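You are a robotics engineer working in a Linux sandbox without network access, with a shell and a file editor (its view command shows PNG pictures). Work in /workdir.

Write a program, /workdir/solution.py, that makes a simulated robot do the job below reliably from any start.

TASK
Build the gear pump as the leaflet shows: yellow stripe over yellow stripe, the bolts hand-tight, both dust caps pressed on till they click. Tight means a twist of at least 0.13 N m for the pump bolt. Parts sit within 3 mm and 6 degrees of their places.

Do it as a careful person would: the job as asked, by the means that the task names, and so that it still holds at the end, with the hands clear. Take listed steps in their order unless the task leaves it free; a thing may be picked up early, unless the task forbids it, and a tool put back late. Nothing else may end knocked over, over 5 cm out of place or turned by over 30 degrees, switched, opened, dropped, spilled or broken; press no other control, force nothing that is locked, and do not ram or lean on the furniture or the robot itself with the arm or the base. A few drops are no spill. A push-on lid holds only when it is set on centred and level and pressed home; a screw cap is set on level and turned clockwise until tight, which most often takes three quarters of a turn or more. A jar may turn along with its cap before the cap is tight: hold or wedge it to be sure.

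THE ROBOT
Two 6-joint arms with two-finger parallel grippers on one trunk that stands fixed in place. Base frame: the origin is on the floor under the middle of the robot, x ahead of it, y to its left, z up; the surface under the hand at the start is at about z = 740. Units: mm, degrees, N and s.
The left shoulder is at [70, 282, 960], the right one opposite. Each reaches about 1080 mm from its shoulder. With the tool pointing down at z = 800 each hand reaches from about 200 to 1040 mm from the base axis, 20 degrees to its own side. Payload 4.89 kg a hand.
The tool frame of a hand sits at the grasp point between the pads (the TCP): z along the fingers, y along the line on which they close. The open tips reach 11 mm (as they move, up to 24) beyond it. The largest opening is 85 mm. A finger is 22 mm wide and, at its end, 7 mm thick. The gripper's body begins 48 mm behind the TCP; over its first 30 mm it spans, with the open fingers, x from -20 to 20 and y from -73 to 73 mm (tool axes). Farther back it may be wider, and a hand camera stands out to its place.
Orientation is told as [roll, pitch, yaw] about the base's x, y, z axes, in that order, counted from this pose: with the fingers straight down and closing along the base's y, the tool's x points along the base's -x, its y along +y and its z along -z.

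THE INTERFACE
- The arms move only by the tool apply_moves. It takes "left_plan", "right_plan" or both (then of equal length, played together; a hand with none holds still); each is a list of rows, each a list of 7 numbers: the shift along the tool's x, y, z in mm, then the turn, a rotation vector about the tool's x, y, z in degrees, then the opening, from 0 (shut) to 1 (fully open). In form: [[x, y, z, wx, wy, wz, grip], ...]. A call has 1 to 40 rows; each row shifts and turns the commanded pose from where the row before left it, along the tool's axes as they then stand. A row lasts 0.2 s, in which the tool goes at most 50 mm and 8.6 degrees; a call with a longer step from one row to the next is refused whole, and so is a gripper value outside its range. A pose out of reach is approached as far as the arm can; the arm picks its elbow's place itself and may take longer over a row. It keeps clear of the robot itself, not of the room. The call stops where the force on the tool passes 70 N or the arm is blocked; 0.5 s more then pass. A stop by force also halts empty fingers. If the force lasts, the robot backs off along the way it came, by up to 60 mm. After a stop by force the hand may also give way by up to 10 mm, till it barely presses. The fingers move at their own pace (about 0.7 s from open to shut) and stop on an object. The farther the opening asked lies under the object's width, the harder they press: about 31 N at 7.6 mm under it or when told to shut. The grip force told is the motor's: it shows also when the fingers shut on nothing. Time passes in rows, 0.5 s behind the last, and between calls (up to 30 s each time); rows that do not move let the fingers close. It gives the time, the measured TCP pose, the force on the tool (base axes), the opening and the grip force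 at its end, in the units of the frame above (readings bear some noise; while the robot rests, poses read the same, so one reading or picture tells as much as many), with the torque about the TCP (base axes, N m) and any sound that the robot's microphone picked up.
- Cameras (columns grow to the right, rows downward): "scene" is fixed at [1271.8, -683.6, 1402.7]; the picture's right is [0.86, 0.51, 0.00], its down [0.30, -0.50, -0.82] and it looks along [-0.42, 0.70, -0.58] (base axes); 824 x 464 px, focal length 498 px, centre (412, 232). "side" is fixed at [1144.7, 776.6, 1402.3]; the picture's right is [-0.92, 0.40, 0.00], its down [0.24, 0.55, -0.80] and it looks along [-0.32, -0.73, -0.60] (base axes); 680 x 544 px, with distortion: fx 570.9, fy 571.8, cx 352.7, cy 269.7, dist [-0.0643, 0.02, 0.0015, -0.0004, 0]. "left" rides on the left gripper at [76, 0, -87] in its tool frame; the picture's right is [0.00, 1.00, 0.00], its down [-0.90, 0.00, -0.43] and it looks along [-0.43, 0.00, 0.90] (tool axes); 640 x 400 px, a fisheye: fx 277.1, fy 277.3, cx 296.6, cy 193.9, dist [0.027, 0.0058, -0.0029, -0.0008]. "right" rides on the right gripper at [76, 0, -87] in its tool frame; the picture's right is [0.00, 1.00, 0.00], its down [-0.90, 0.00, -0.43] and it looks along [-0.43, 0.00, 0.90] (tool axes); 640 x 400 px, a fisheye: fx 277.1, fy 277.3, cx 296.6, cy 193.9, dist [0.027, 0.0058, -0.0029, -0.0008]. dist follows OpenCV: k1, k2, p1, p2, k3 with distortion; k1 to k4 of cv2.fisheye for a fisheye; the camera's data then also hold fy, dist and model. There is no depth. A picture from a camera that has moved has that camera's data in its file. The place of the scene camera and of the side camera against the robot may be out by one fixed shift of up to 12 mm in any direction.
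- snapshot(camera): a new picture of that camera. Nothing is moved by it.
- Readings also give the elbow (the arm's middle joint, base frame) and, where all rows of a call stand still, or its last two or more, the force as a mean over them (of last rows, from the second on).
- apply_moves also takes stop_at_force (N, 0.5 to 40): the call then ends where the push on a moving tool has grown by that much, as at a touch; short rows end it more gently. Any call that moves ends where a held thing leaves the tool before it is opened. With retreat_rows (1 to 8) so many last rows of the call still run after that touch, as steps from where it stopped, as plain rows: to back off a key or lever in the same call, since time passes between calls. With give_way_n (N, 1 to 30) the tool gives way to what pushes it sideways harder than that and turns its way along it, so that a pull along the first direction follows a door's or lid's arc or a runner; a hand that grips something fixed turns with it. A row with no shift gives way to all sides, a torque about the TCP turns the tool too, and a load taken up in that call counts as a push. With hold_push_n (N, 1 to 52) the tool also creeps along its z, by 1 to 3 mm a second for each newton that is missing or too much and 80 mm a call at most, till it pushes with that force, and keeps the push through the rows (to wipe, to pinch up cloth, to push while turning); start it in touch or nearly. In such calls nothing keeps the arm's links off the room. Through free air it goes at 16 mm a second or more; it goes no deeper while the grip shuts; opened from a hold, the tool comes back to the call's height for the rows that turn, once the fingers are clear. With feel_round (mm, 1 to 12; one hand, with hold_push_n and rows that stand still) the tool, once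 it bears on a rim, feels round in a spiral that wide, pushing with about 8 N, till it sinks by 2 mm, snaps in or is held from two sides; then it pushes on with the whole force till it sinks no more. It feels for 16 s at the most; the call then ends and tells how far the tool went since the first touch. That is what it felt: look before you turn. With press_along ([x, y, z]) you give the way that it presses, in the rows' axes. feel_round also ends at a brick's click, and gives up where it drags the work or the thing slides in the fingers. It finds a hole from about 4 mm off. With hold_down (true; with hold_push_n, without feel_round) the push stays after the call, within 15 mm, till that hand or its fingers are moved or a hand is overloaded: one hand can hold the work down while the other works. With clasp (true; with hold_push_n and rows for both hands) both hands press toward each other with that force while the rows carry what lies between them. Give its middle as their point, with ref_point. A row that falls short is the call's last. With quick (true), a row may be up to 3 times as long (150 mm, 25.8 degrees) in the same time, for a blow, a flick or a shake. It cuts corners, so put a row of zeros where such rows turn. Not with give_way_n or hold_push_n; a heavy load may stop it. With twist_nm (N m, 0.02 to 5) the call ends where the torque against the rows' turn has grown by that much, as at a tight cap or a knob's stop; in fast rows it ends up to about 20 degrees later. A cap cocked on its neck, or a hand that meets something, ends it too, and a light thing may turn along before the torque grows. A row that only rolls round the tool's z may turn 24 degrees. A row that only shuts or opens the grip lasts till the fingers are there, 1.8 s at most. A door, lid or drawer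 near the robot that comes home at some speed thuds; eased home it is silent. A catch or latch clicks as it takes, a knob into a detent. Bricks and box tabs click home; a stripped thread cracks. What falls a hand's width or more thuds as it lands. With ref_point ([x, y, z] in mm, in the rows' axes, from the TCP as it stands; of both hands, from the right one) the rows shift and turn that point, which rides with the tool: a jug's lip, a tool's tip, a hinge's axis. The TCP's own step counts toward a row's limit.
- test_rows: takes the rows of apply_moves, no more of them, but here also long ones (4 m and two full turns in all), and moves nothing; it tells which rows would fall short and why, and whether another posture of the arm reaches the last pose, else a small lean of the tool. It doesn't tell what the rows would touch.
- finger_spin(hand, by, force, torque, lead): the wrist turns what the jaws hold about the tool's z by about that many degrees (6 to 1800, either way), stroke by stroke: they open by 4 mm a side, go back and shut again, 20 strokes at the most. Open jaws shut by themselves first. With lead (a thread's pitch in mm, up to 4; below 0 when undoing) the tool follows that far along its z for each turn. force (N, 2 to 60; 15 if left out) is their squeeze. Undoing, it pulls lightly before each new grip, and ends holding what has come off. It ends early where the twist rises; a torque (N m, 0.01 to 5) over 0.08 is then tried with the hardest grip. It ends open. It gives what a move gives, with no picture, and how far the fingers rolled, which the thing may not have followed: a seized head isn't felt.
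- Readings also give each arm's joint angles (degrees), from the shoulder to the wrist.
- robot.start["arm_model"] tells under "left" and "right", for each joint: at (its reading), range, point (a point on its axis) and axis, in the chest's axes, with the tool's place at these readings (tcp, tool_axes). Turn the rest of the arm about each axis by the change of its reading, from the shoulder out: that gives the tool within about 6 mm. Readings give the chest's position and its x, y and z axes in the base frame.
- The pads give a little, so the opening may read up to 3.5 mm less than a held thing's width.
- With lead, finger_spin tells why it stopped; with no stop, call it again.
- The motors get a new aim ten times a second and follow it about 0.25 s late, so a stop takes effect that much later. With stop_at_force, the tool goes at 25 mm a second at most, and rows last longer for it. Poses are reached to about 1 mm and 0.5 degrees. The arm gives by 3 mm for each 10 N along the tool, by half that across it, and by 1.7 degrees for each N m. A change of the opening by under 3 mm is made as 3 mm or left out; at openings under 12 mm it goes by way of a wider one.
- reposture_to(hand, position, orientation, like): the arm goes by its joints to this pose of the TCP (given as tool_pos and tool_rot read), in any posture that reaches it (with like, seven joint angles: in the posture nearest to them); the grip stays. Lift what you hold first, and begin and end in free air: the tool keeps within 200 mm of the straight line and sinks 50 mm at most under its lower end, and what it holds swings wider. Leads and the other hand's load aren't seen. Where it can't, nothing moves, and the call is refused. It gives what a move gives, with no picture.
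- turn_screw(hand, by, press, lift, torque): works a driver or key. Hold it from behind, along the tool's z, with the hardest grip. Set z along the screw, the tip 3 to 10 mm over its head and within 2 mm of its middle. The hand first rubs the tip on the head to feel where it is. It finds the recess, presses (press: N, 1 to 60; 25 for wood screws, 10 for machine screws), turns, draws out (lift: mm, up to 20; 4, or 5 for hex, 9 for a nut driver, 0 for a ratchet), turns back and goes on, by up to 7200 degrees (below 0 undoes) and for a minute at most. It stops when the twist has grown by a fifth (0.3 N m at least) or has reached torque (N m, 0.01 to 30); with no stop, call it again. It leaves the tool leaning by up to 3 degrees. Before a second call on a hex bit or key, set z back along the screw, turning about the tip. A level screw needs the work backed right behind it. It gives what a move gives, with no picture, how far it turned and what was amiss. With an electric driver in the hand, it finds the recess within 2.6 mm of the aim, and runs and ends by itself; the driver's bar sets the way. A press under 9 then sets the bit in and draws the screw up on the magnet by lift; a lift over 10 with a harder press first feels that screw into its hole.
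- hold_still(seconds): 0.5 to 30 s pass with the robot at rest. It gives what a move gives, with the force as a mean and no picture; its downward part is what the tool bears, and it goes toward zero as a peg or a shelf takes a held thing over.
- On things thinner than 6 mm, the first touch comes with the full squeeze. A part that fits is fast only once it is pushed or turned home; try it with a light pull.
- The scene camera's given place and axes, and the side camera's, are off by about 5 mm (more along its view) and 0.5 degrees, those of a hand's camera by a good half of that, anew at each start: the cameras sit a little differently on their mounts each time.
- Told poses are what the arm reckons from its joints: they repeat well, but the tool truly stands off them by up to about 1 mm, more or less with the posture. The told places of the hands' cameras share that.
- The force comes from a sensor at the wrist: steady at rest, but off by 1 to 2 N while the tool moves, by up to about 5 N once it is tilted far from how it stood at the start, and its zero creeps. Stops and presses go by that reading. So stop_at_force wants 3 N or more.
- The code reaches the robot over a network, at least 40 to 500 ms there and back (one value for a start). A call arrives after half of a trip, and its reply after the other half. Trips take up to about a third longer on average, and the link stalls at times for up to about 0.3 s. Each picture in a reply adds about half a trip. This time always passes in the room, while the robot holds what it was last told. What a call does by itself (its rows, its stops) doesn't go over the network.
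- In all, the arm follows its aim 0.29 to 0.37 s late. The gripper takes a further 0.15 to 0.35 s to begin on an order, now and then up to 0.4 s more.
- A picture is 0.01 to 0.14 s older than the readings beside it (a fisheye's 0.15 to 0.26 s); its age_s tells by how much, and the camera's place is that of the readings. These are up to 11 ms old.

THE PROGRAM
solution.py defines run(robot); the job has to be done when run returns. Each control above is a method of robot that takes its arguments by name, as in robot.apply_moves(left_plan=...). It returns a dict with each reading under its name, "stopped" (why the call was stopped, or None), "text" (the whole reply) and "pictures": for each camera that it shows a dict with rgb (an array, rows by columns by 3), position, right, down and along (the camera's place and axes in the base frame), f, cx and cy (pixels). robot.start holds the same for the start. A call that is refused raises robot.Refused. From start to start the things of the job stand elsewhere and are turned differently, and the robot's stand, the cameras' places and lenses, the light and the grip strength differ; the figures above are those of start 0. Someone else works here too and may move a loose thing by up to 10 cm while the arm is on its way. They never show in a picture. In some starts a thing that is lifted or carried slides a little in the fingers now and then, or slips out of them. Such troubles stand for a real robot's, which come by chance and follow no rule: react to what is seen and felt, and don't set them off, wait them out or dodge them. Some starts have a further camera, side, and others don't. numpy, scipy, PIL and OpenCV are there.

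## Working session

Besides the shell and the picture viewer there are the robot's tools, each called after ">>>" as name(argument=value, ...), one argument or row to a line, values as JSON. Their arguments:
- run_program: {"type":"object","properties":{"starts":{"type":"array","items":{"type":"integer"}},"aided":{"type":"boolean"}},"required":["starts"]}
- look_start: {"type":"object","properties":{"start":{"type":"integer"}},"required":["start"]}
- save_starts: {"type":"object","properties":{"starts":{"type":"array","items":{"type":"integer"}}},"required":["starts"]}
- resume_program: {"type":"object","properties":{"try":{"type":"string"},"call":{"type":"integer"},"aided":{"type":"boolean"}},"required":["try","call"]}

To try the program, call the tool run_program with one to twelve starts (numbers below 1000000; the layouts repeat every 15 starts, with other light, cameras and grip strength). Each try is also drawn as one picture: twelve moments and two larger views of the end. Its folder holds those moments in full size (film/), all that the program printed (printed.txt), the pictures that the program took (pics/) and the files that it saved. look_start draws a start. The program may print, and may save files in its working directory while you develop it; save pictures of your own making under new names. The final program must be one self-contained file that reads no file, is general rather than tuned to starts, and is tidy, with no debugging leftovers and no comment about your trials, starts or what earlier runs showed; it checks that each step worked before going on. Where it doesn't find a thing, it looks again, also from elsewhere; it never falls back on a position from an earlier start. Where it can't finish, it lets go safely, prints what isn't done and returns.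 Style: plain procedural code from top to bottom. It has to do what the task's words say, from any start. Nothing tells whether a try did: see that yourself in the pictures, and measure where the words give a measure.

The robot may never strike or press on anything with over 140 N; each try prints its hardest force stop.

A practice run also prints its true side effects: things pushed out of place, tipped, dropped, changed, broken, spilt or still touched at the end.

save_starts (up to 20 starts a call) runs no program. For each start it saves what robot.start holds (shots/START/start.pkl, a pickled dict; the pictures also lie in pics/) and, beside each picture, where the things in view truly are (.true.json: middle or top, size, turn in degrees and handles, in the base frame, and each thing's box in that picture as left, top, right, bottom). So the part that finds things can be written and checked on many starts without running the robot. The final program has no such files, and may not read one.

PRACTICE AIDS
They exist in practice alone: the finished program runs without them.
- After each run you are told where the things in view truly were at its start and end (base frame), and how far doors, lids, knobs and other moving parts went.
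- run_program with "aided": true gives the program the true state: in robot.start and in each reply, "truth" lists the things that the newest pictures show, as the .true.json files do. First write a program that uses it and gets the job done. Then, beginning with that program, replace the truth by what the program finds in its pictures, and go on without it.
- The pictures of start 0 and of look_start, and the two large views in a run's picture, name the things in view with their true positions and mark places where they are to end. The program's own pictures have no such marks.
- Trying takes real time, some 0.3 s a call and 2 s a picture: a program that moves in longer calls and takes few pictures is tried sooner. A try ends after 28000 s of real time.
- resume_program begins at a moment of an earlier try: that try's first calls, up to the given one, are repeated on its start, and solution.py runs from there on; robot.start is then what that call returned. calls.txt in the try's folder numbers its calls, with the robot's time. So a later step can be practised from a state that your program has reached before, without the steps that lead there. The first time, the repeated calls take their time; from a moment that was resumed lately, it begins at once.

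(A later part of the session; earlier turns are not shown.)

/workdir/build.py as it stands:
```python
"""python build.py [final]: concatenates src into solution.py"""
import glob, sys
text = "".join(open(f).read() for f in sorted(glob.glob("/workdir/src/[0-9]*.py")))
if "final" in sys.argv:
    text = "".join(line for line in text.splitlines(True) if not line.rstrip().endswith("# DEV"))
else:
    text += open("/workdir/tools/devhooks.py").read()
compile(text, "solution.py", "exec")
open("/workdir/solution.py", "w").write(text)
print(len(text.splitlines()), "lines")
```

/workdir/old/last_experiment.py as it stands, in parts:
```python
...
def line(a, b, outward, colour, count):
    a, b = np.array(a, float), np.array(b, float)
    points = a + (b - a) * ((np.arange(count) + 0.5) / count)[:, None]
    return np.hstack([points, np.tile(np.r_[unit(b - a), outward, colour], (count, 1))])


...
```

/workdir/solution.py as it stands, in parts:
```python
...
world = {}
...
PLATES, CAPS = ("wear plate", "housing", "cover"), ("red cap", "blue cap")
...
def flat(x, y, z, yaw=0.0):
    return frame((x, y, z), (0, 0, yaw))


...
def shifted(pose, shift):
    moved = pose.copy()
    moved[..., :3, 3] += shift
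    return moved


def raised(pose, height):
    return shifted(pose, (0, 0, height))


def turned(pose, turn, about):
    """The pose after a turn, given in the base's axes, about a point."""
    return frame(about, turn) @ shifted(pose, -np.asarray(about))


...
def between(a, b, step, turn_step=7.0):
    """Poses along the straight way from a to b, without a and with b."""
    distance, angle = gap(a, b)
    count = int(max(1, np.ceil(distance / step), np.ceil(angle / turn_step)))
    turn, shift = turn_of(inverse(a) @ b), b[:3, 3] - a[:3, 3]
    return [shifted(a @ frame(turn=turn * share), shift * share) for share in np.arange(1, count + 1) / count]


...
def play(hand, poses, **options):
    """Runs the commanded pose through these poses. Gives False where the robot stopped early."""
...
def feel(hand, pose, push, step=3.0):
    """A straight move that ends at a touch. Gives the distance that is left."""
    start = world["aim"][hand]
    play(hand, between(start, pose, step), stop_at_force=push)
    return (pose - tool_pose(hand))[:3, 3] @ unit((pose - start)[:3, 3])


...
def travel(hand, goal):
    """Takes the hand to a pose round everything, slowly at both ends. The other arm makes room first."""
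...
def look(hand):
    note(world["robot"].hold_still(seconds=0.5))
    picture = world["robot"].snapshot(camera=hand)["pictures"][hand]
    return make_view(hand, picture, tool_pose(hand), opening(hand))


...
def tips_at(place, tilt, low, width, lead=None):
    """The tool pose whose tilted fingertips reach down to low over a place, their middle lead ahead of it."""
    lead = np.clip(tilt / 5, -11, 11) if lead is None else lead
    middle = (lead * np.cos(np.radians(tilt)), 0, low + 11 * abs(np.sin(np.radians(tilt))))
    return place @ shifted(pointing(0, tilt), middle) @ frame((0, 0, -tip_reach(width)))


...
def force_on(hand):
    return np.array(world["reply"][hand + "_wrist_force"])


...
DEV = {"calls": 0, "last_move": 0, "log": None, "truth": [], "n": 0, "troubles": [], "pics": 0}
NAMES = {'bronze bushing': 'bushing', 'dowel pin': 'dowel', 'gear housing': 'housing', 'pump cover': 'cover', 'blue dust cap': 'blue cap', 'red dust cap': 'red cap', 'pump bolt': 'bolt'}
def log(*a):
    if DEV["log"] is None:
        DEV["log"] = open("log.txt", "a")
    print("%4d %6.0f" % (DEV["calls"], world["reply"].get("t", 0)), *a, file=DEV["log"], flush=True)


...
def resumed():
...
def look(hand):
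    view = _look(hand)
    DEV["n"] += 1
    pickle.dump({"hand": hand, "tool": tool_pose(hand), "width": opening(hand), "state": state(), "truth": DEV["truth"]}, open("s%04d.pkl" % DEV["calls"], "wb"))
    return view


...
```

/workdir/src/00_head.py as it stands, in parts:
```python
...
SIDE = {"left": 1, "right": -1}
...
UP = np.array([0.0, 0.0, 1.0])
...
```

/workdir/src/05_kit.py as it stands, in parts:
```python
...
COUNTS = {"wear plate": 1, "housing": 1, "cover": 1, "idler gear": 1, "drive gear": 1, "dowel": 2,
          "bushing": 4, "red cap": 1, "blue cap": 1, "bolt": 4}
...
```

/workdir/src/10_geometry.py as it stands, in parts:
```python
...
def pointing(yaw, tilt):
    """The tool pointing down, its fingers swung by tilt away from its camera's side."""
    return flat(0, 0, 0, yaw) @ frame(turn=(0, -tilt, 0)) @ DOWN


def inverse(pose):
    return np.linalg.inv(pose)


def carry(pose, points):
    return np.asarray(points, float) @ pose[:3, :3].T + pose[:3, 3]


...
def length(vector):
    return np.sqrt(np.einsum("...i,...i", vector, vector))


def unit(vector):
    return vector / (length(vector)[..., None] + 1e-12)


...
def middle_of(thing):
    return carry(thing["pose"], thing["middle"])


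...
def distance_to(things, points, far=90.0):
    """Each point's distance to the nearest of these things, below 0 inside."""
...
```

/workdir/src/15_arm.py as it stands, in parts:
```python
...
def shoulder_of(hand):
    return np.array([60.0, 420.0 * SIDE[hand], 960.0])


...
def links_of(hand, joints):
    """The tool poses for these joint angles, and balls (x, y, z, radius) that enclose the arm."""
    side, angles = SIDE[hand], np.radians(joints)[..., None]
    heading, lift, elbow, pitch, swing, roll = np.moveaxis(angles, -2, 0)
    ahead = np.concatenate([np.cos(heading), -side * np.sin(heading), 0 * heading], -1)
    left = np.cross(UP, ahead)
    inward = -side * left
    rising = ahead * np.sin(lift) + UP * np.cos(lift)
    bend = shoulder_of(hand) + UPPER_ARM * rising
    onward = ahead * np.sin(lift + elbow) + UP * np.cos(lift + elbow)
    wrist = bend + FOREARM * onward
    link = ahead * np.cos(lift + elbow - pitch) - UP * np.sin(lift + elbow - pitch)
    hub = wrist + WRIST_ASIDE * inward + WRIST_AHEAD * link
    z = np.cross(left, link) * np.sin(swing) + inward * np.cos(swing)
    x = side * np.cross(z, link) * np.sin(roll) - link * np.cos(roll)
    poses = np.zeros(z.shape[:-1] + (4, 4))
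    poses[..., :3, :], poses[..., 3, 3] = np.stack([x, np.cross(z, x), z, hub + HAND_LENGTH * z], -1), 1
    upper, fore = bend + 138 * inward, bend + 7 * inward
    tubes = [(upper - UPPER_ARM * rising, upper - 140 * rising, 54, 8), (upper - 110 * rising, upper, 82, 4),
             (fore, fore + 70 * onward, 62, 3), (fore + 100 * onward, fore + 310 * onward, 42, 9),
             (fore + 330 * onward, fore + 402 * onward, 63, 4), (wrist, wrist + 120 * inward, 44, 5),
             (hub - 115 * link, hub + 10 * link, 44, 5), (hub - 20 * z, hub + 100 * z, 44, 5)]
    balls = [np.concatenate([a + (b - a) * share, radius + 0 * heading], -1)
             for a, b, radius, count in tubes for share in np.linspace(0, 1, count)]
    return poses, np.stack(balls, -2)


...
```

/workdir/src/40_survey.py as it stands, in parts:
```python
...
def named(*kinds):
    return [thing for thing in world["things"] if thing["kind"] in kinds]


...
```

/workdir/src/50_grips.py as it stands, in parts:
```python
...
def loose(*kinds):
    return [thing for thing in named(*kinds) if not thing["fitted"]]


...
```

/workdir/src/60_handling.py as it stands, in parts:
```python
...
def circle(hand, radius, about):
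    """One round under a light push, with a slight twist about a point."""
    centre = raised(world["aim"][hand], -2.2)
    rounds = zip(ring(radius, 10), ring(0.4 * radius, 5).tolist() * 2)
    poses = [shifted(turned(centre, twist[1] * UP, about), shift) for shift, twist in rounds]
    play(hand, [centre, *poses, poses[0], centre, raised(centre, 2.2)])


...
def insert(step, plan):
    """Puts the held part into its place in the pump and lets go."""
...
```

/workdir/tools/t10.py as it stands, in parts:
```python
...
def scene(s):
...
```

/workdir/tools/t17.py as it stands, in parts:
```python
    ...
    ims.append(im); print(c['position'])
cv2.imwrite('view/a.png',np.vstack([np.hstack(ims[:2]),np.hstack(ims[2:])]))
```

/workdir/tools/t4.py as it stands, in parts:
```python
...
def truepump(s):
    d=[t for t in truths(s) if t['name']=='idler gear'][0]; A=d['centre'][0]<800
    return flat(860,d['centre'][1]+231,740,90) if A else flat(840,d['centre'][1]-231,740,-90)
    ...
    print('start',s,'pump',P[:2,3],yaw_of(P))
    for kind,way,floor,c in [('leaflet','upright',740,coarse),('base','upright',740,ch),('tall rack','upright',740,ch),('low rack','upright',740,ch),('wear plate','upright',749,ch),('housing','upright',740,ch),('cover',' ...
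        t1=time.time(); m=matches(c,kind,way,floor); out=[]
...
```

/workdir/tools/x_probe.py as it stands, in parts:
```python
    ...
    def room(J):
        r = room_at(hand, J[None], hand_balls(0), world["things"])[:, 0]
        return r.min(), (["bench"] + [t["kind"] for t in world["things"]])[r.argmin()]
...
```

```bash
cd /workdir; python - <<'E'
p='src/15_arm.py'; s=open(p).read()
s=s.replace("upper, 82, 4)","upper, 78, 4)").replace("70 * onward, 62, 3)","70 * onward, 57, 3)").replace("310 * onward, 42, 9)","310 * onward, 39, 9)")
open(p,'w').write(s)
E
cat > tools/t20.py <<'E'
import sys; sys.path.insert(0,'/workdir/tools')
from why import *
import t10
def arm(hand,tips,z,mirror,flip):
    side=SIDE[hand]*mirror; S=shoulder_of(hand)
    hub=tips-(242+22)*z-S
    with np.errstate(invalid='ignore'):
        heading=np.arctan2(hub[:,1],hub[:,0])+side*np.arcsin(134/length(hub[:,:2]))
        ahead=np.stack([np.cos(heading),np.sin(heading),0*heading],-1); left=np.cross(UP,ahead); inward=-side*left
        link=flip*unit(np.cross(z,left)); wrist=hub-100*link
        out,up=(wrist*ahead).sum(-1),wrist[:,2]
        elbow=np.arccos((out**2+up**2-425**2-392**2)/(2*425*392)); elbow[elbow<np.radians(9)]=np.nan
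        lift=(np.arctan2(out,up)-np.arctan2(392*np.sin(elbow),425+392*np.cos(elbow)))[:,None]; elbow=elbow[:,None]
    rising=ahead*np.sin(lift)+UP*np.cos(lift); bend=S+425*rising; onward=ahead*np.sin(lift+elbow)+UP*np.cos(lift+elbow); wrist=bend+392*onward; hub=hub+S
    upper,fore=bend+138*inward,bend+7*inward
    tubes=[(upper-425*rising,upper-140*rising,54,8),(upper-110*rising,upper,78,4),(fore,fore+70*onward,57,3),(fore+100*onward,fore+310*onward,39,9),(fore+330*onward,fore+402*onward,63,4),(wrist,wrist+120*inward,44,5),(hub-115*link,hub+10*link,44,5),(hub-20*z,hub+137*z,44,5)]
    B=np.stack([np.c_[a+(b-a)*s,r+0*heading] for a,b,r,c in tubes for s in np.linspace(0,1,c)],1)
    ok=np.isfinite(B).all((1,2)); room=np.full(len(z),-99.)
    B=B[ok]
    if ok.any(): room[ok]=np.minimum((distance_to(named('leaflet','clutter'),B[...,:3],130.)-B[...,3]).min(1),(B[...,2]-B[...,3]-740).min(1))
    return room
Z=np.array([(a,t) for a in range(-90,91,4) for t in range(10,86,2)]); z=np.array([pointing(a,t)[:3,2] for a,t in Z])
if __name__=='__main__':
  for s,k,xy,h in ((1,'housing',(1087,161),755),(1,'bolt',(995,43),749),(3,'bushing',(1103,-200),755),(8,'housing',(1008,-71),752),(11,'cover',(1032,42),760),(14,'bolt',(1006,30),749)):
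    t10.scene(s); print('==',s,k)
    for mirror,flip in ((1,1),(1,-1),(-1,1),(-1,-1)):
        o=''
        for hand in SIDE:
            for back in (0,20,40):
                r=arm(hand,np.array([xy[0]-back,xy[1],h]),z,mirror,flip); i=r.argmax()
                o+=' %s%3d(%3d,%2d)n%-3d'%(hand[0],r[i],*Z[i],(r>0).sum()) if r[i]>-40 else ' '*17
        print('%2d %2d'%(mirror,flip),o)
E
python tools/t20.py
```

```text
== 1 housing
 1  1  l  8(-34,50)n22  l 16(-42,46)n62  l 27(-46,46)n146                                                   
 1 -1  l -6(-22,80)n0   l  6(-26,74)n3   l 14(-30,70)n19                                                    
-1  1  l -2(-18,48)n0   l  7(-22,42)n33  l 21(-30,42)n92                                                    
-1 -1  l -9(-18,80)n0   l  1(-22,76)n1   l 10(-26,72)n12                                                    
== 1 bolt
 1  1  l  6(-14,40)n83  l 27(-18,38)n365 l 47(-18,36)n520 r-15( 22,44)n0   r -1( 30,42)n0   r 14( 38,40)n60 
 1 -1  l  0(-18,74)n0   l 12(-18,68)n43  l 21(-18,62)n98  r-17( 22,82)n0   r -7( 26,76)n0   r  4( 26,72)n6  
-1  1  l  0(-62,50)n0   l  5(-70,48)n19  l 11(-26,26)n184 r-33( 18,32)n0   r-31( 22,38)n0   r-18( 34,32)n0  
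-1 -1  l -8(-50,76)n0   l  0(-26,74)n0   l 12(-30,68)n42  r-34( 26,74)n0   r-32( 26,78)n0   r-18( 34,74)n0  
== 3 bushing
 1  1                                                     r  4(-10,52)n18  r 28(-14,48)n103 r 45(-18,46)n214
 1 -1                                                     r-11(  6,82)n0   r  1(  2,76)n2   r 14( -2,70)n28 
-1  1                                                     r-38(-14,54)n0   r-18(-18,56)n0   r  1(-18,48)n10 
-1 -1                                                                      r-20(  2,84)n0   r -5(  2,78)n0  
== 8 housing
 1  1  l 28( -6,50)n26  l 21(  2,44)n41  l 16(  2,46)n144 r -4( 18,40)n0   r 18( 18,38)n148 r 36( 30,36)n320
 1 -1  l-14(-30,82)n0   l -1(-18,76)n0   l  4(-14,72)n3   r -5( 14,78)n0   r  7( 18,70)n20  r 19( 10,66)n64 
-1  1  l-32(-26,40)n0   l-27(-46,42)n0   l-16(-54,44)n0   r-18( 38,36)n0   r -1( 14,34)n0   r 15( 18,32)n155
-1 -1  l-33(-30,82)n0   l-26(-42,84)n0   l-18(-46,84)n0   r-18( 34,78)n0   r -1( 22,76)n0   r 12( 22,68)n48 
== 11 cover
 1  1  l-13(-62,64)n0   l -9(-18,42)n0   l 13(-18,40)n130 r -5( 18,60)n0   r-13( 14,38)n0   r -9( 14,46)n0  
 1 -1  l-13(  2,84)n0   l-10(-14,82)n0   l  7(-18,74)n22                   r-13( 18,78)n0   r-10( 18,84)n0  
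-1  1  l-27(-54,58)n0   l-19(-62,52)n0   l -8(-10,38)n0   r-33( 34,48)n0   r-33( 18,36)n0   r-34( -2,40)n0  
-1 -1  l-34( -6,78)n0   l-23(-50,84)n0   l -8(-18,78)n0                    r-34( 26,78)n0   r-33( 22,72)n0  
== 14 bolt
 1  1  l-15(-14,42)n0   l  7(-18,40)n68  l 28(-18,38)n222 r -6(  2,38)n0   r -6( 74,64)n0   r 12( 14,42)n88 
 1 -1  l-17(-14,80)n0   l  0(-18,74)n2   l 12(-22,68)n38  r -8( 10,78)n0   r-10( 10,78)n0   r  0( 18,72)n7  
-1  1  l-35(-38,36)n0   l-15(-10,38)n0   l  2(-18,32)n11  r-31( 58,58)n0   r-24( 66,58)n0   r-16( 74,60)n0  
-1 -1  l-35(-34,78)n0   l-15(-18,78)n0   l  1(-26,72)n4   r-32( 22,74)n0   r-33( 18,70)n0   r-19( 30,76)n0  
```

```bash
cd /workdir; cat > tools/t21.py <<'E'
from t20 import *
from t4 import truepump
import matplotlib; matplotlib.use('Agg'); import matplotlib.pyplot as plt
fig,ax=plt.subplots(1,3,figsize=(15,8))
pts=[]
for s in range(15):
    t10.scene(s); P=truepump(s)
    for t in loose(*COUNTS):
        if t['floor']==740: pts.append((t['kind'],carry(inverse(P),middle_of(t)),s,P[0,3]==860))
for a,s in zip(ax,(7,14,3)):
    t10.scene(s); P=truepump(s)
    for h,c in ((748,'k'),(775,'g')):
      for hand in SIDE:
        ys=np.arange(-500,601,25); xs=[]
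        for y in ys:
            x=1200
            while x>860 and arm(hand,np.array([x,y,h]),z[::3],1,1).max()<1: x-=8
            xs.append(x)
        a.plot(xs,ys,c)
    for k,p,s2,A in pts:
        q=carry(P,p); a.plot(q[0],q[1],{'bolt':'bs','cover':'ks','housing':'cs','bushing':'yo','drive gear':'m^'}.get(k,'ro'),mfc=None if A else 'w')
        if q[0]>985: a.text(q[0]+3,q[1],str(s2),fontsize=8)
    a.set_title('y0=%d'%P[1,3]); a.grid(); a.set_xlim(550,1200)
plt.tight_layout(); plt.savefig('view/a.png',dpi=85)
E
python tools/t21.py
```

```text
Traceback (most recent call last):
  File "/workdir/tools/t21.py", line 3, in <module>
    import matplotlib; matplotlib.use('Agg'); import matplotlib.pyplot as plt
    ^^^^^^^^^^^^^^^^^
ModuleNotFoundError: No module named 'matplotlib'
```

View /workdir/view/a.png

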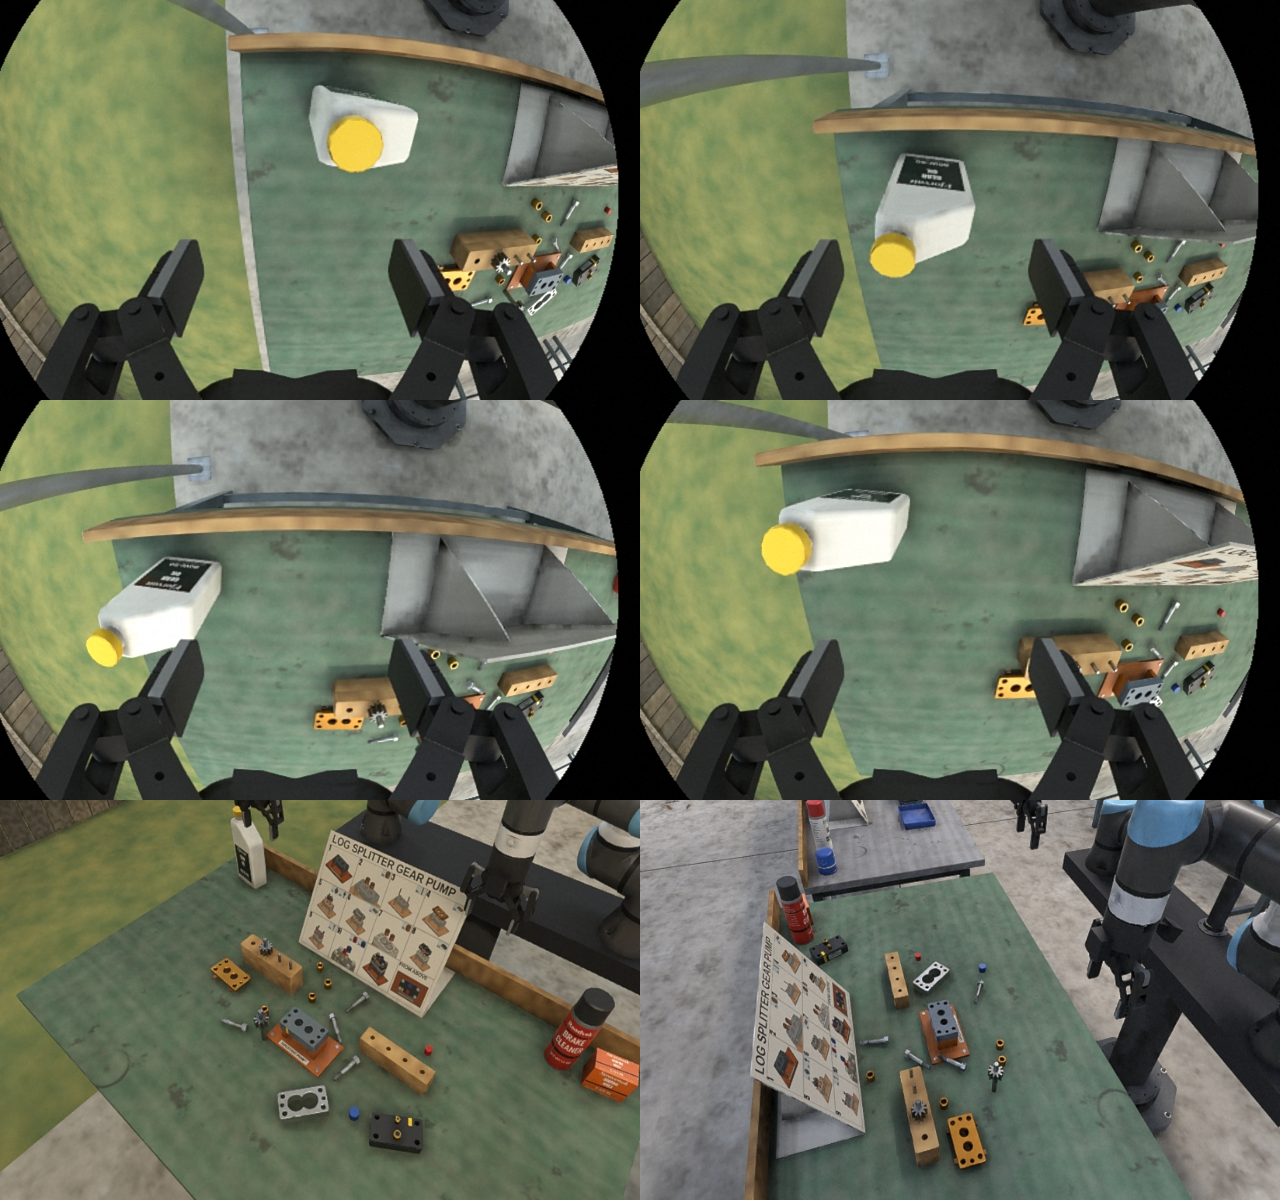

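```bash
cd /workdir; cat > tools/t21.py <<'E'
from t20 import *
from t4 import truepump
pts=[]; ims=[]
for s in range(15):
    t10.scene(s); P=truepump(s)
    for t in loose(*COUNTS):
        if t['floor']==740: pts.append((t['kind'],carry(inverse(P),middle_of(t)),s,P[0,3]==860))
px=lambda x,y:(int((x-560)*.7),int((600-y)*.7))
for s in (7,14,3):
    t10.scene(s); P=truepump(s); im=np.full((780,420,3),255,np.uint8)
    for x in range(600,1200,100): cv2.line(im,px(x,600),px(x,-500),(220,220,220)); cv2.putText(im,str(x),px(x-20,-500),0,.4,(0,0,0))
    for y in range(-400,600,100): cv2.line(im,px(560,y),px(1200,y),(220,220,220)); cv2.putText(im,str(y),px(560,y),0,.4,(0,0,0))
    for h,c in ((748,(0,0,0)),(775,(0,160,0))):
      for hand in SIDE:
        L=[]
        for y in np.arange(-500,601,25):
            x=1160
            while x>900 and arm(hand,np.array([x,y,h]),z[::5],1,1).max()<1: x-=8
            L.append(px(x,y))
        cv2.polylines(im,[np.array(L)],False,c)
    for k,p,s2,A in pts:
        q=carry(P,p); cv2.circle(im,px(*q[:2]),4,{'bolt':(255,0,0),'cover':(0,0,0),'housing':(200,200,0),'bushing':(0,160,255),'drive gear':(255,0,255)}.get(k,(0,0,255)),-1 if A else 1)
        if q[0]>985: cv2.putText(im,str(s2),px(q[0]+7,q[1]-4),0,.35,(0,0,0))
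    ims.append(im)
cv2.imwrite('view/a.png',np.hstack(ims))
E
time python tools/t21.py
```

```text
real	0m13.383s
user	0m12.622s
sys	0m0.938s
```

View /workdir/view/a.png

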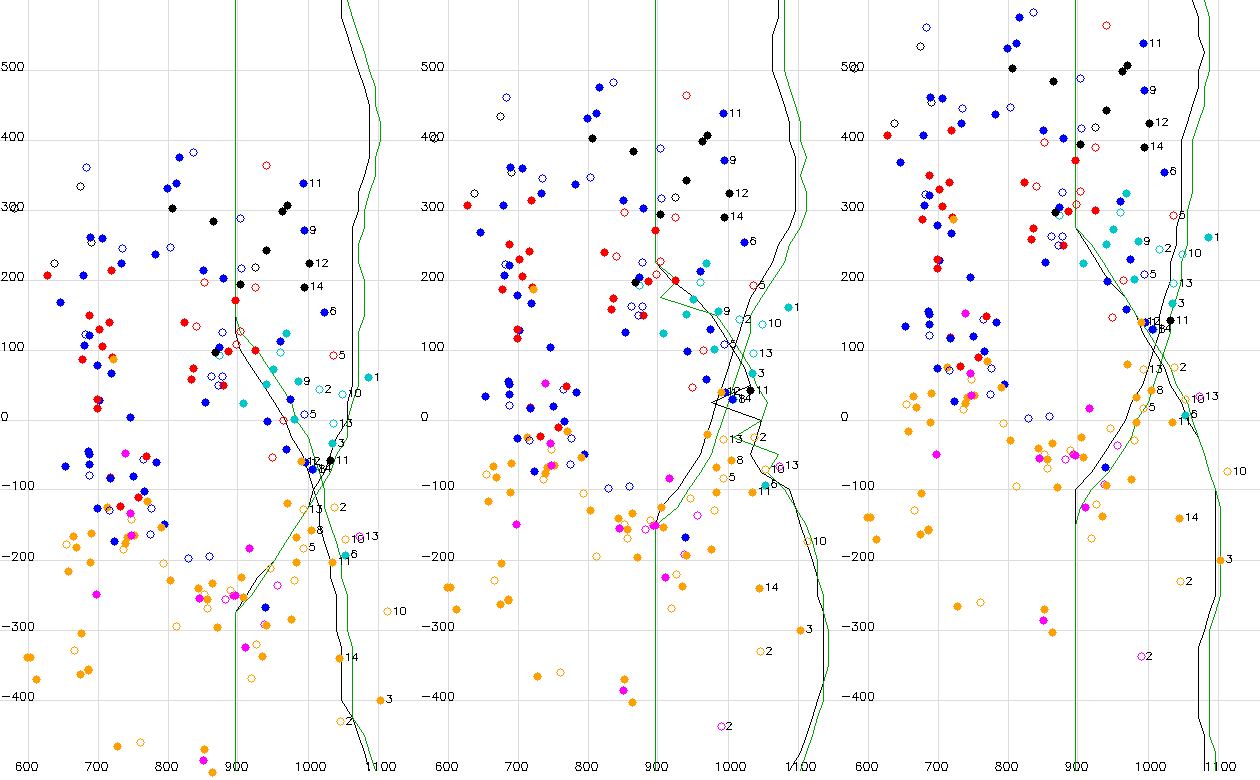

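```bash
cd /workdir; cat > tools/x_drag.py <<'E'


def told(thing):
    T = DEV["truth"]
    T = T.get("things", []) if isinstance(T, dict) else T
    T = [t for t in T if NAMES.get(t.get("name"), t.get("name")) == thing["kind"]]
    return min(T, key=lambda t: length(np.array(t["centre"]) - middle_of(thing))) if T else None


def drag(hand, thing, point, az, tilt, shift, push, width=0):
    try:
        tool = tips_at(flat(*point[:2], 0, az), tilt, point[2], width, 11 * np.cos(np.radians(tilt)) / np.cos(np.radians(tilt)))
        world["grip"][hand] = width
        travel(hand, raised(tool, 25))
        look(hand); a = told(thing)
        left = feel(hand, raised(tool, -12), push, 1.5)
        f0 = force_on(hand)
        ok = play(hand, between(world["aim"][hand], shifted(world["aim"][hand], shift), 4))
        f1 = force_on(hand)
        play(hand, between(world["aim"][hand], raised(world["aim"][hand], 35), 3))
        look(hand); b = told(thing)
        log("RES", thing["kind"], "push", push, "shift", shift, "left %.1f" % left, f0, f1, ok, a and (a["centre"], a["yaw"], a["tilt"]), b and (b["centre"], b["yaw"], b["tilt"]))
        if a and b:
            thing["pose"] = shifted(turned(thing["pose"], (b["yaw"] - a["yaw"]) * UP * (thing["kind"] in PLATES), middle_of(thing)), (np.array(b["centre"]) - a["centre"]) * (1, 1, 0))
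    except Trouble as e:
        log("skip", thing["kind"], e)


def build():
    resumed()
    near = lambda kind, xy: min(loose(kind), key=lambda t: length(middle_of(t)[:2] - xy))
    cover, housing = named("cover")[0], named("housing")[0]
    for push, shift in ((6, (0, 30, 0)), (12, (0, 30, 0)), (12, (-30, 0, 0)), (20, (-30, 0, 0))):
        corners = carry(cover["pose"], [(x, y, 28) for x in (-33, 33) for y in (-22, 22)])
        drag("left", cover, corners[corners[:, 0].argmin()], -10, 40, shift, push)
    for push, shift in ((6, (0, 30, 0)), (12, (-30, 0, 0))):
        corners = carry(housing["pose"], [(x, y, 22) for x in (-30, 30) for y in (-24, 24)])
        drag("left", housing, corners[corners[:, 0].argmin()], -15, 40, shift, push)
    bolt = near("bolt", (938, -268))
    for shift in ((-20, 0, 0), (0, -20, 0)):
        drag("right", bolt, middle_of(bolt) + 5 * UP, 10, 40, shift, 6)
    bushing = near("bushing", (863, -234))
    for push, shift in ((5, (0, 20, 0)), (10, (-20, 0, 0))):
        drag("right", bushing, middle_of(bushing) + 10 * UP, 10, 40, shift, push)
E
python build.py; cat tools/x_drag.py >> solution.py; echo '{"resume": "/workdir/runs/024_start7/wmap.pkl"}' > dev.json; grep -E "STEP|  map" runs/024_start7/log.txt | cut -c1-80 | tail -22
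```

```text
1888 lines
 122    199   map tall rack [ 750.38 -314.71  770.  ] 90 0.64
 122    199   map wear plate [ 838.94 -389.21  753.  ] 86 0.70
 122    199   map housing [981.51   1.66 751.  ] 139 0.67
 122    199   map cover [903.25 193.18 761.  ] -59 0.39
 122    199   map plate stand [ 838.94 -389.21  744.25] 86 0.00
 122    199   map clutter [ 521. -658.  865.] 90 0.00
 122    199   map clutter [503. 455. 865.] 90 0.00
 122    199   map idler gear [ 750.88 -330.71  813.  ] 0 0.47
 122    199   map dowel [ 750.88 -240.71  799.  ] 0 0.31
 122    199   map dowel [ 750.88 -281.21  799.  ] 0 0.29
 122    199   map red cap [688.71 150.17 749.  ] 0 0.56
 122    199   map blue cap [925.09 100.57 749.  ] 0 0.53
 122    199   map bushing [ 752.45 -165.17  750.  ] 0 0.37
 122    199   map bushing [ 658.76 -214.97  750.  ] 0 0.36
 122    199   map bushing [ 691.14 -161.06  750.  ] 0 0.35
 122    199   map bushing [ 862.91 -233.61  750.  ] 0 0.33
 122    199   map bolt [782.77 -60.32 747.78] -125 0.56
 122    199   map bolt [ 938.43 -268.14  747.78] 107 0.55
 122    199   map bolt [853.09  22.67 747.78] 169 0.51
 122    199   map bolt [688.21 -66.53 747.78] 169 0.50
 122    199   map drive gear [ 916.42 -183.61  790.  ] 0 0.44
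 123    214 STEP -1 bushing cpu 26
```

>>> resume_program(
  try="024_start7",
  call=123,
  aided=true,
)

```text
start 7: the program ran to its end; ended at 380 s after 83 calls; force stops 0; side effects: none; picture: runs/025_start7/film.png
truly, at the start (base frame, mm): bronze bushing middle [658.0, -216.0, 750.0], turned -32.0 degrees; bronze bushing middle [752.0, -165.0, 750.0], turned -18.0 degrees; bronze bushing middle [691.0, -162.0, 750.0], turned 4.0 degrees; bronze bushing middle [863.0, -234.0, 750.0], turned 175.0 degrees; dowel pin middle [750.0, -281.0, 799.0], turned 90.0 degrees; dowel pin middle [750.0, -241.0, 799.0], turned 90.0 degrees; drive gear middle [917.0, -184.0, 790.0], turned 29.0 degrees; idler gear middle [750.0, -331.0, 813.0], turned 90.0 degrees; wear plate middle [838.0, -389.0, 753.0], turned 86.0 degrees; gear housing middle [981.0, 1.0, 751.0], turned 139.0 degrees; pump cover middle [903.0, 193.0, 761.0], turned -59.0 degrees; blue dust cap middle [925.0, 100.0, 749.0], turned -111.0 degrees; red dust cap middle [688.0, 150.0, 749.0], turned -18.0 degrees; pump bolt middle [938.0, -268.0, 747.0], turned -5.0 degrees; pump bolt middle [782.0, -60.0, 747.0], turned 124.0 degrees; pump bolt middle [689.0, -66.0, 747.0], turned 57.0 degrees
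truly, at the end (base frame, mm): bronze bushing middle [658.0, -216.0, 750.0], turned -32.0 degrees; bronze bushing middle [752.0, -165.0, 750.0], turned -18.0 degrees; bronze bushing middle [691.0, -162.0, 750.0], turned 4.0 degrees; bronze bushing middle [863.0, -234.0, 750.0], turned 175.0 degrees; dowel pin middle [750.0, -281.0, 799.0], turned 90.0 degrees; dowel pin middle [749.0, -242.0, 799.0], turned 75.0 degrees; drive gear middle [917.0, -184.0, 790.0], turned 29.0 degrees; idler gear middle [750.0, -331.0, 813.0], turned 90.0 degrees; wear plate middle [838.0, -389.0, 753.0], turned 86.0 degrees; gear housing middle [960.0, 2.0, 751.0], turned 139.0 degrees; pump cover middle [902.0, 199.0, 761.0], turned -62.0 degrees; blue dust cap middle [925.0, 100.0, 749.0], turned -111.0 degrees; red dust cap middle [688.0, 150.0, 749.0], turned -18.0 degrees; pump bolt middle [937.0, -268.0, 747.0], turned -6.0 degrees; pump bolt middle [782.0, -60.0, 747.0], turned 124.0 degrees; pump bolt middle [689.0, -66.0, 747.0], turned 57.0 degrees
Not done: bushing, bushing, dowel, dowel, wear plate, idler gear, drive gear, housing, bushing, bushing, cover, bolt, bolt, bolt, bolt, red cap, blue cap
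```

```bash
cd /workdir; cut -c1-260 runs/025_start7/log.txt
```

```text
 123    214 resumed /workdir/runs/024_start7/wmap.pkl
 131    232 RES cover push 6 shift (0, 30, 0) left 11.7 [ 1.1  0.2 -0.3] [ 0.2  0.5 -1.8] True ([903.0, 193.0, 761.0], -59.0, 0) ([903.0, 193.0, 761.0], -59.0, 0)
 139    247 RES cover push 12 shift (0, 30, 0) left 11.6 [ 0.4 -0.1 -0.8] [ 0.9 -1.3  0.4] True ([903.0, 193.0, 761.0], -59.0, 0) ([903.0, 199.0, 761.0], -62.0, 0)
 147    262 RES cover push 12 shift (-30, 0, 0) left 11.4 [ 0.6  0.4 -0.2] [ 0.7  0.1 -1.6] True ([903.0, 199.0, 761.0], -62.0, 0) ([903.0, 199.0, 761.0], -62.0, 0)
 155    278 RES cover push 20 shift (-30, 0, 0) left 11.4 [ 0.9 -0.5  0.9] [ 0.4  0.2 -2.1] True ([903.0, 199.0, 761.0], -62.0, 0) ([902.0, 199.0, 761.0], -62.0, 0)
 163    294 RES housing push 6 shift (0, 30, 0) left 11.8 [ 0.4  0.  -0.5] [ 0.5  0.5 -1.9] True ([981.0, 1.0, 751.0], 139.0, 0) ([981.0, 2.0, 751.0], 139.0, 0)
 171    309 RES housing push 12 shift (-30, 0, 0) left 11.7 [0.3 0.4 0. ] [2.7 0.1 0.7] True ([981.0, 2.0, 751.0], 139.0, 0) ([960.0, 2.0, 751.0], 139.0, 0)
 181    333 RES bolt push 6 shift (-20, 0, 0) left 11.4 [0.9 0.1 0.8] [19.7  1.8 -2.3] True ([938.0, -268.0, 747.0], -5.0, 85) ([937.0, -268.0, 747.0], -6.0, 85)
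 189    348 RES bolt push 6 shift (0, -20, 0) left 11.5 [ 0.6 -0.1  0.8] [1.3 0.7 0.1] True ([937.0, -268.0, 747.0], -6.0, 85) ([937.0, -268.0, 747.0], -6.0, 85)
 197    362 RES bushing push 5 shift (0, 20, 0) left 18.1 [ 0.6 -0.1 -0.7] [-1.9 -3.2  0.2] True ([863.0, -234.0, 750.0], 175.0, 0) ([863.0, -234.0, 750.0], 175.0, 0)
 205    375 RES bushing push 10 shift (-20, 0, 0) left 16.7 [ 1.5 -0.1  0.8] [ 0.6 -0.8  0.2] True ([863.0, -234.0, 750.0], 175.0, 0) ([863.0, -234.0, 750.0], 175.0, 0)
 206    380 END 17 left; pics 20 cpu 1
```

```bash
cd /workdir; python - <<'E'
p='tools/x_drag.py'; s=open(p).read()
s=s.replace("push, 1.5)","4, 1.5)").replace('''ok = play(hand, between(world["aim"][hand], shifted(world["aim"][hand], shift), 4))''','''ok = play(hand, [world["aim"][hand]] * 8 + between(world["aim"][hand], shifted(world["aim"][hand], shift), 3), hold_push_n=push, press_along=(-world["aim"][hand][2, :3]).tolist())''')
s=s.replace("((-20, 0, 0), (0, -20, 0))","((0, -20, 0), (20, 0, 0))").replace("(-20, 0, 0))):","(20, 0, 0))):")
open(p,'w').write(s)
E
python build.py; cat tools/x_drag.py >> solution.py
```

```text
1888 lines
```

>>> resume_program(
  try="024_start7",
  call=123,
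  aided=true,
)

```text
start 7: the program ran to its end; ended at 386 s after 82 calls; force stops 0; side effects: none; picture: runs/026_start7/film.png
truly, at the start (base frame, mm): bronze bushing middle [658.0, -216.0, 750.0], turned -32.0 degrees; bronze bushing middle [752.0, -165.0, 750.0], turned -18.0 degrees; bronze bushing middle [691.0, -162.0, 750.0], turned 4.0 degrees; bronze bushing middle [863.0, -234.0, 750.0], turned 175.0 degrees; dowel pin middle [750.0, -281.0, 799.0], turned 90.0 degrees; dowel pin middle [750.0, -241.0, 799.0], turned 90.0 degrees; drive gear middle [917.0, -184.0, 790.0], turned 29.0 degrees; idler gear middle [750.0, -331.0, 813.0], turned 90.0 degrees; wear plate middle [838.0, -389.0, 753.0], turned 86.0 degrees; gear housing middle [981.0, 1.0, 751.0], turned 139.0 degrees; pump cover middle [903.0, 193.0, 761.0], turned -59.0 degrees; blue dust cap middle [925.0, 100.0, 749.0], turned -111.0 degrees; red dust cap middle [688.0, 150.0, 749.0], turned -18.0 degrees; pump bolt middle [938.0, -268.0, 747.0], turned -5.0 degrees; pump bolt middle [782.0, -60.0, 747.0], turned 124.0 degrees; pump bolt middle [689.0, -66.0, 747.0], turned 57.0 degrees
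truly, at the end (base frame, mm): bronze bushing middle [658.0, -216.0, 750.0], turned -32.0 degrees; bronze bushing middle [752.0, -165.0, 750.0], turned -18.0 degrees; bronze bushing middle [691.0, -162.0, 750.0], turned 4.0 degrees; bronze bushing middle [863.0, -234.0, 750.0], turned 175.0 degrees; dowel pin middle [750.0, -281.0, 799.0], turned 90.0 degrees; dowel pin middle [749.0, -242.0, 799.0], turned 80.0 degrees; drive gear middle [917.0, -184.0, 790.0], turned 29.0 degrees; idler gear middle [750.0, -331.0, 813.0], turned 90.0 degrees; wear plate middle [838.0, -389.0, 753.0], turned 86.0 degrees; gear housing middle [953.0, 1.0, 751.0], turned 139.0 degrees; pump cover middle [846.0, 250.0, 761.0], turned -60.0 degrees; blue dust cap middle [925.0, 100.0, 749.0], turned -111.0 degrees; red dust cap middle [688.0, 150.0, 749.0], turned -18.0 degrees; pump bolt middle [942.0, -288.0, 747.0], turned 8.0 degrees; pump bolt middle [782.0, -60.0, 747.0], turned 124.0 degrees; pump bolt middle [689.0, -66.0, 747.0], turned 57.0 degrees
Not done: bushing, bushing, dowel, dowel, wear plate, idler gear, drive gear, housing, bushing, bushing, cover, bolt, bolt, bolt, bolt, red cap, blue cap
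```

```bash
cd /workdir; cut -c1-260 runs/026_start7/log.txt
```

```text
 123    214 resumed /workdir/runs/024_start7/wmap.pkl
 131    234 RES cover push 6 shift (0, 30, 0) left 11.7 [ 1.3  0.7 -1.2] [ 0.8 -3.5  5. ] True ([903.0, 193.0, 761.0], -59.0, 0) ([902.0, 219.0, 761.0], -63.0, 0)
 140    251 RES cover push 12 shift (0, 30, 0) left 11.6 [ 0.8  0.7 -0.1] [-0.1 -6.3 12.1] True ([902.0, 219.0, 761.0], -63.0, 0) ([902.0, 246.0, 761.0], -63.0, 0)
 149    268 RES cover push 12 shift (-30, 0, 0) left 11.4 [ 0.8 -0.1 -0.9] [ 7.   0.5 10.7] True ([902.0, 246.0, 761.0], -63.0, 0) ([875.0, 249.0, 761.0], -60.0, 0)
 158    286 RES cover push 20 shift (-30, 0, 0) left 11.6 [ 0.9 -0.4 -1. ] [ 9.  -0.3 20.5] True ([875.0, 249.0, 761.0], -60.0, 0) ([846.0, 250.0, 761.0], -60.0, 0)
 159    289 skip housing the arm fell short
 167    305 RES housing push 12 shift (-30, 0, 0) left 11.6 [ 0.6  0.6 -0.4] [ 6.6 -0.2 12.5] True ([981.0, 1.0, 751.0], 139.0, 0) ([953.0, 1.0, 751.0], 139.0, 0)
 177    331 RES bolt push 6 shift (0, -20, 0) left 11.4 [1.3 0.1 0.8] [1.1 2.  5.8] True ([938.0, -268.0, 747.0], -5.0, 85) ([939.0, -288.0, 747.0], -5.0, 85)
 186    348 RES bolt push 6 shift (20, 0, 0) left 11.4 [ 1.  -0.1  1.4] [0.8 0.2 0.5] True ([939.0, -288.0, 747.0], -5.0, 85) ([942.0, -288.0, 747.0], 8.0, 85)
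 194    365 RES bushing push 5 shift (0, 20, 0) left 17.8 [1.7 0.2 2. ] [-2.9 -6.2  5.2] True ([863.0, -234.0, 750.0], 175.0, 0) ([863.0, -234.0, 750.0], 175.0, 0)
 203    380 RES bushing push 10 shift (20, 0, 0) left 18.8 [0.9 0.2 0.4] [-4.4 -1.4 10.1] True ([863.0, -234.0, 750.0], 175.0, 0) ([863.0, -234.0, 750.0], 175.0, 0)
 205    386 END 17 left; pics 18 cpu 1
```

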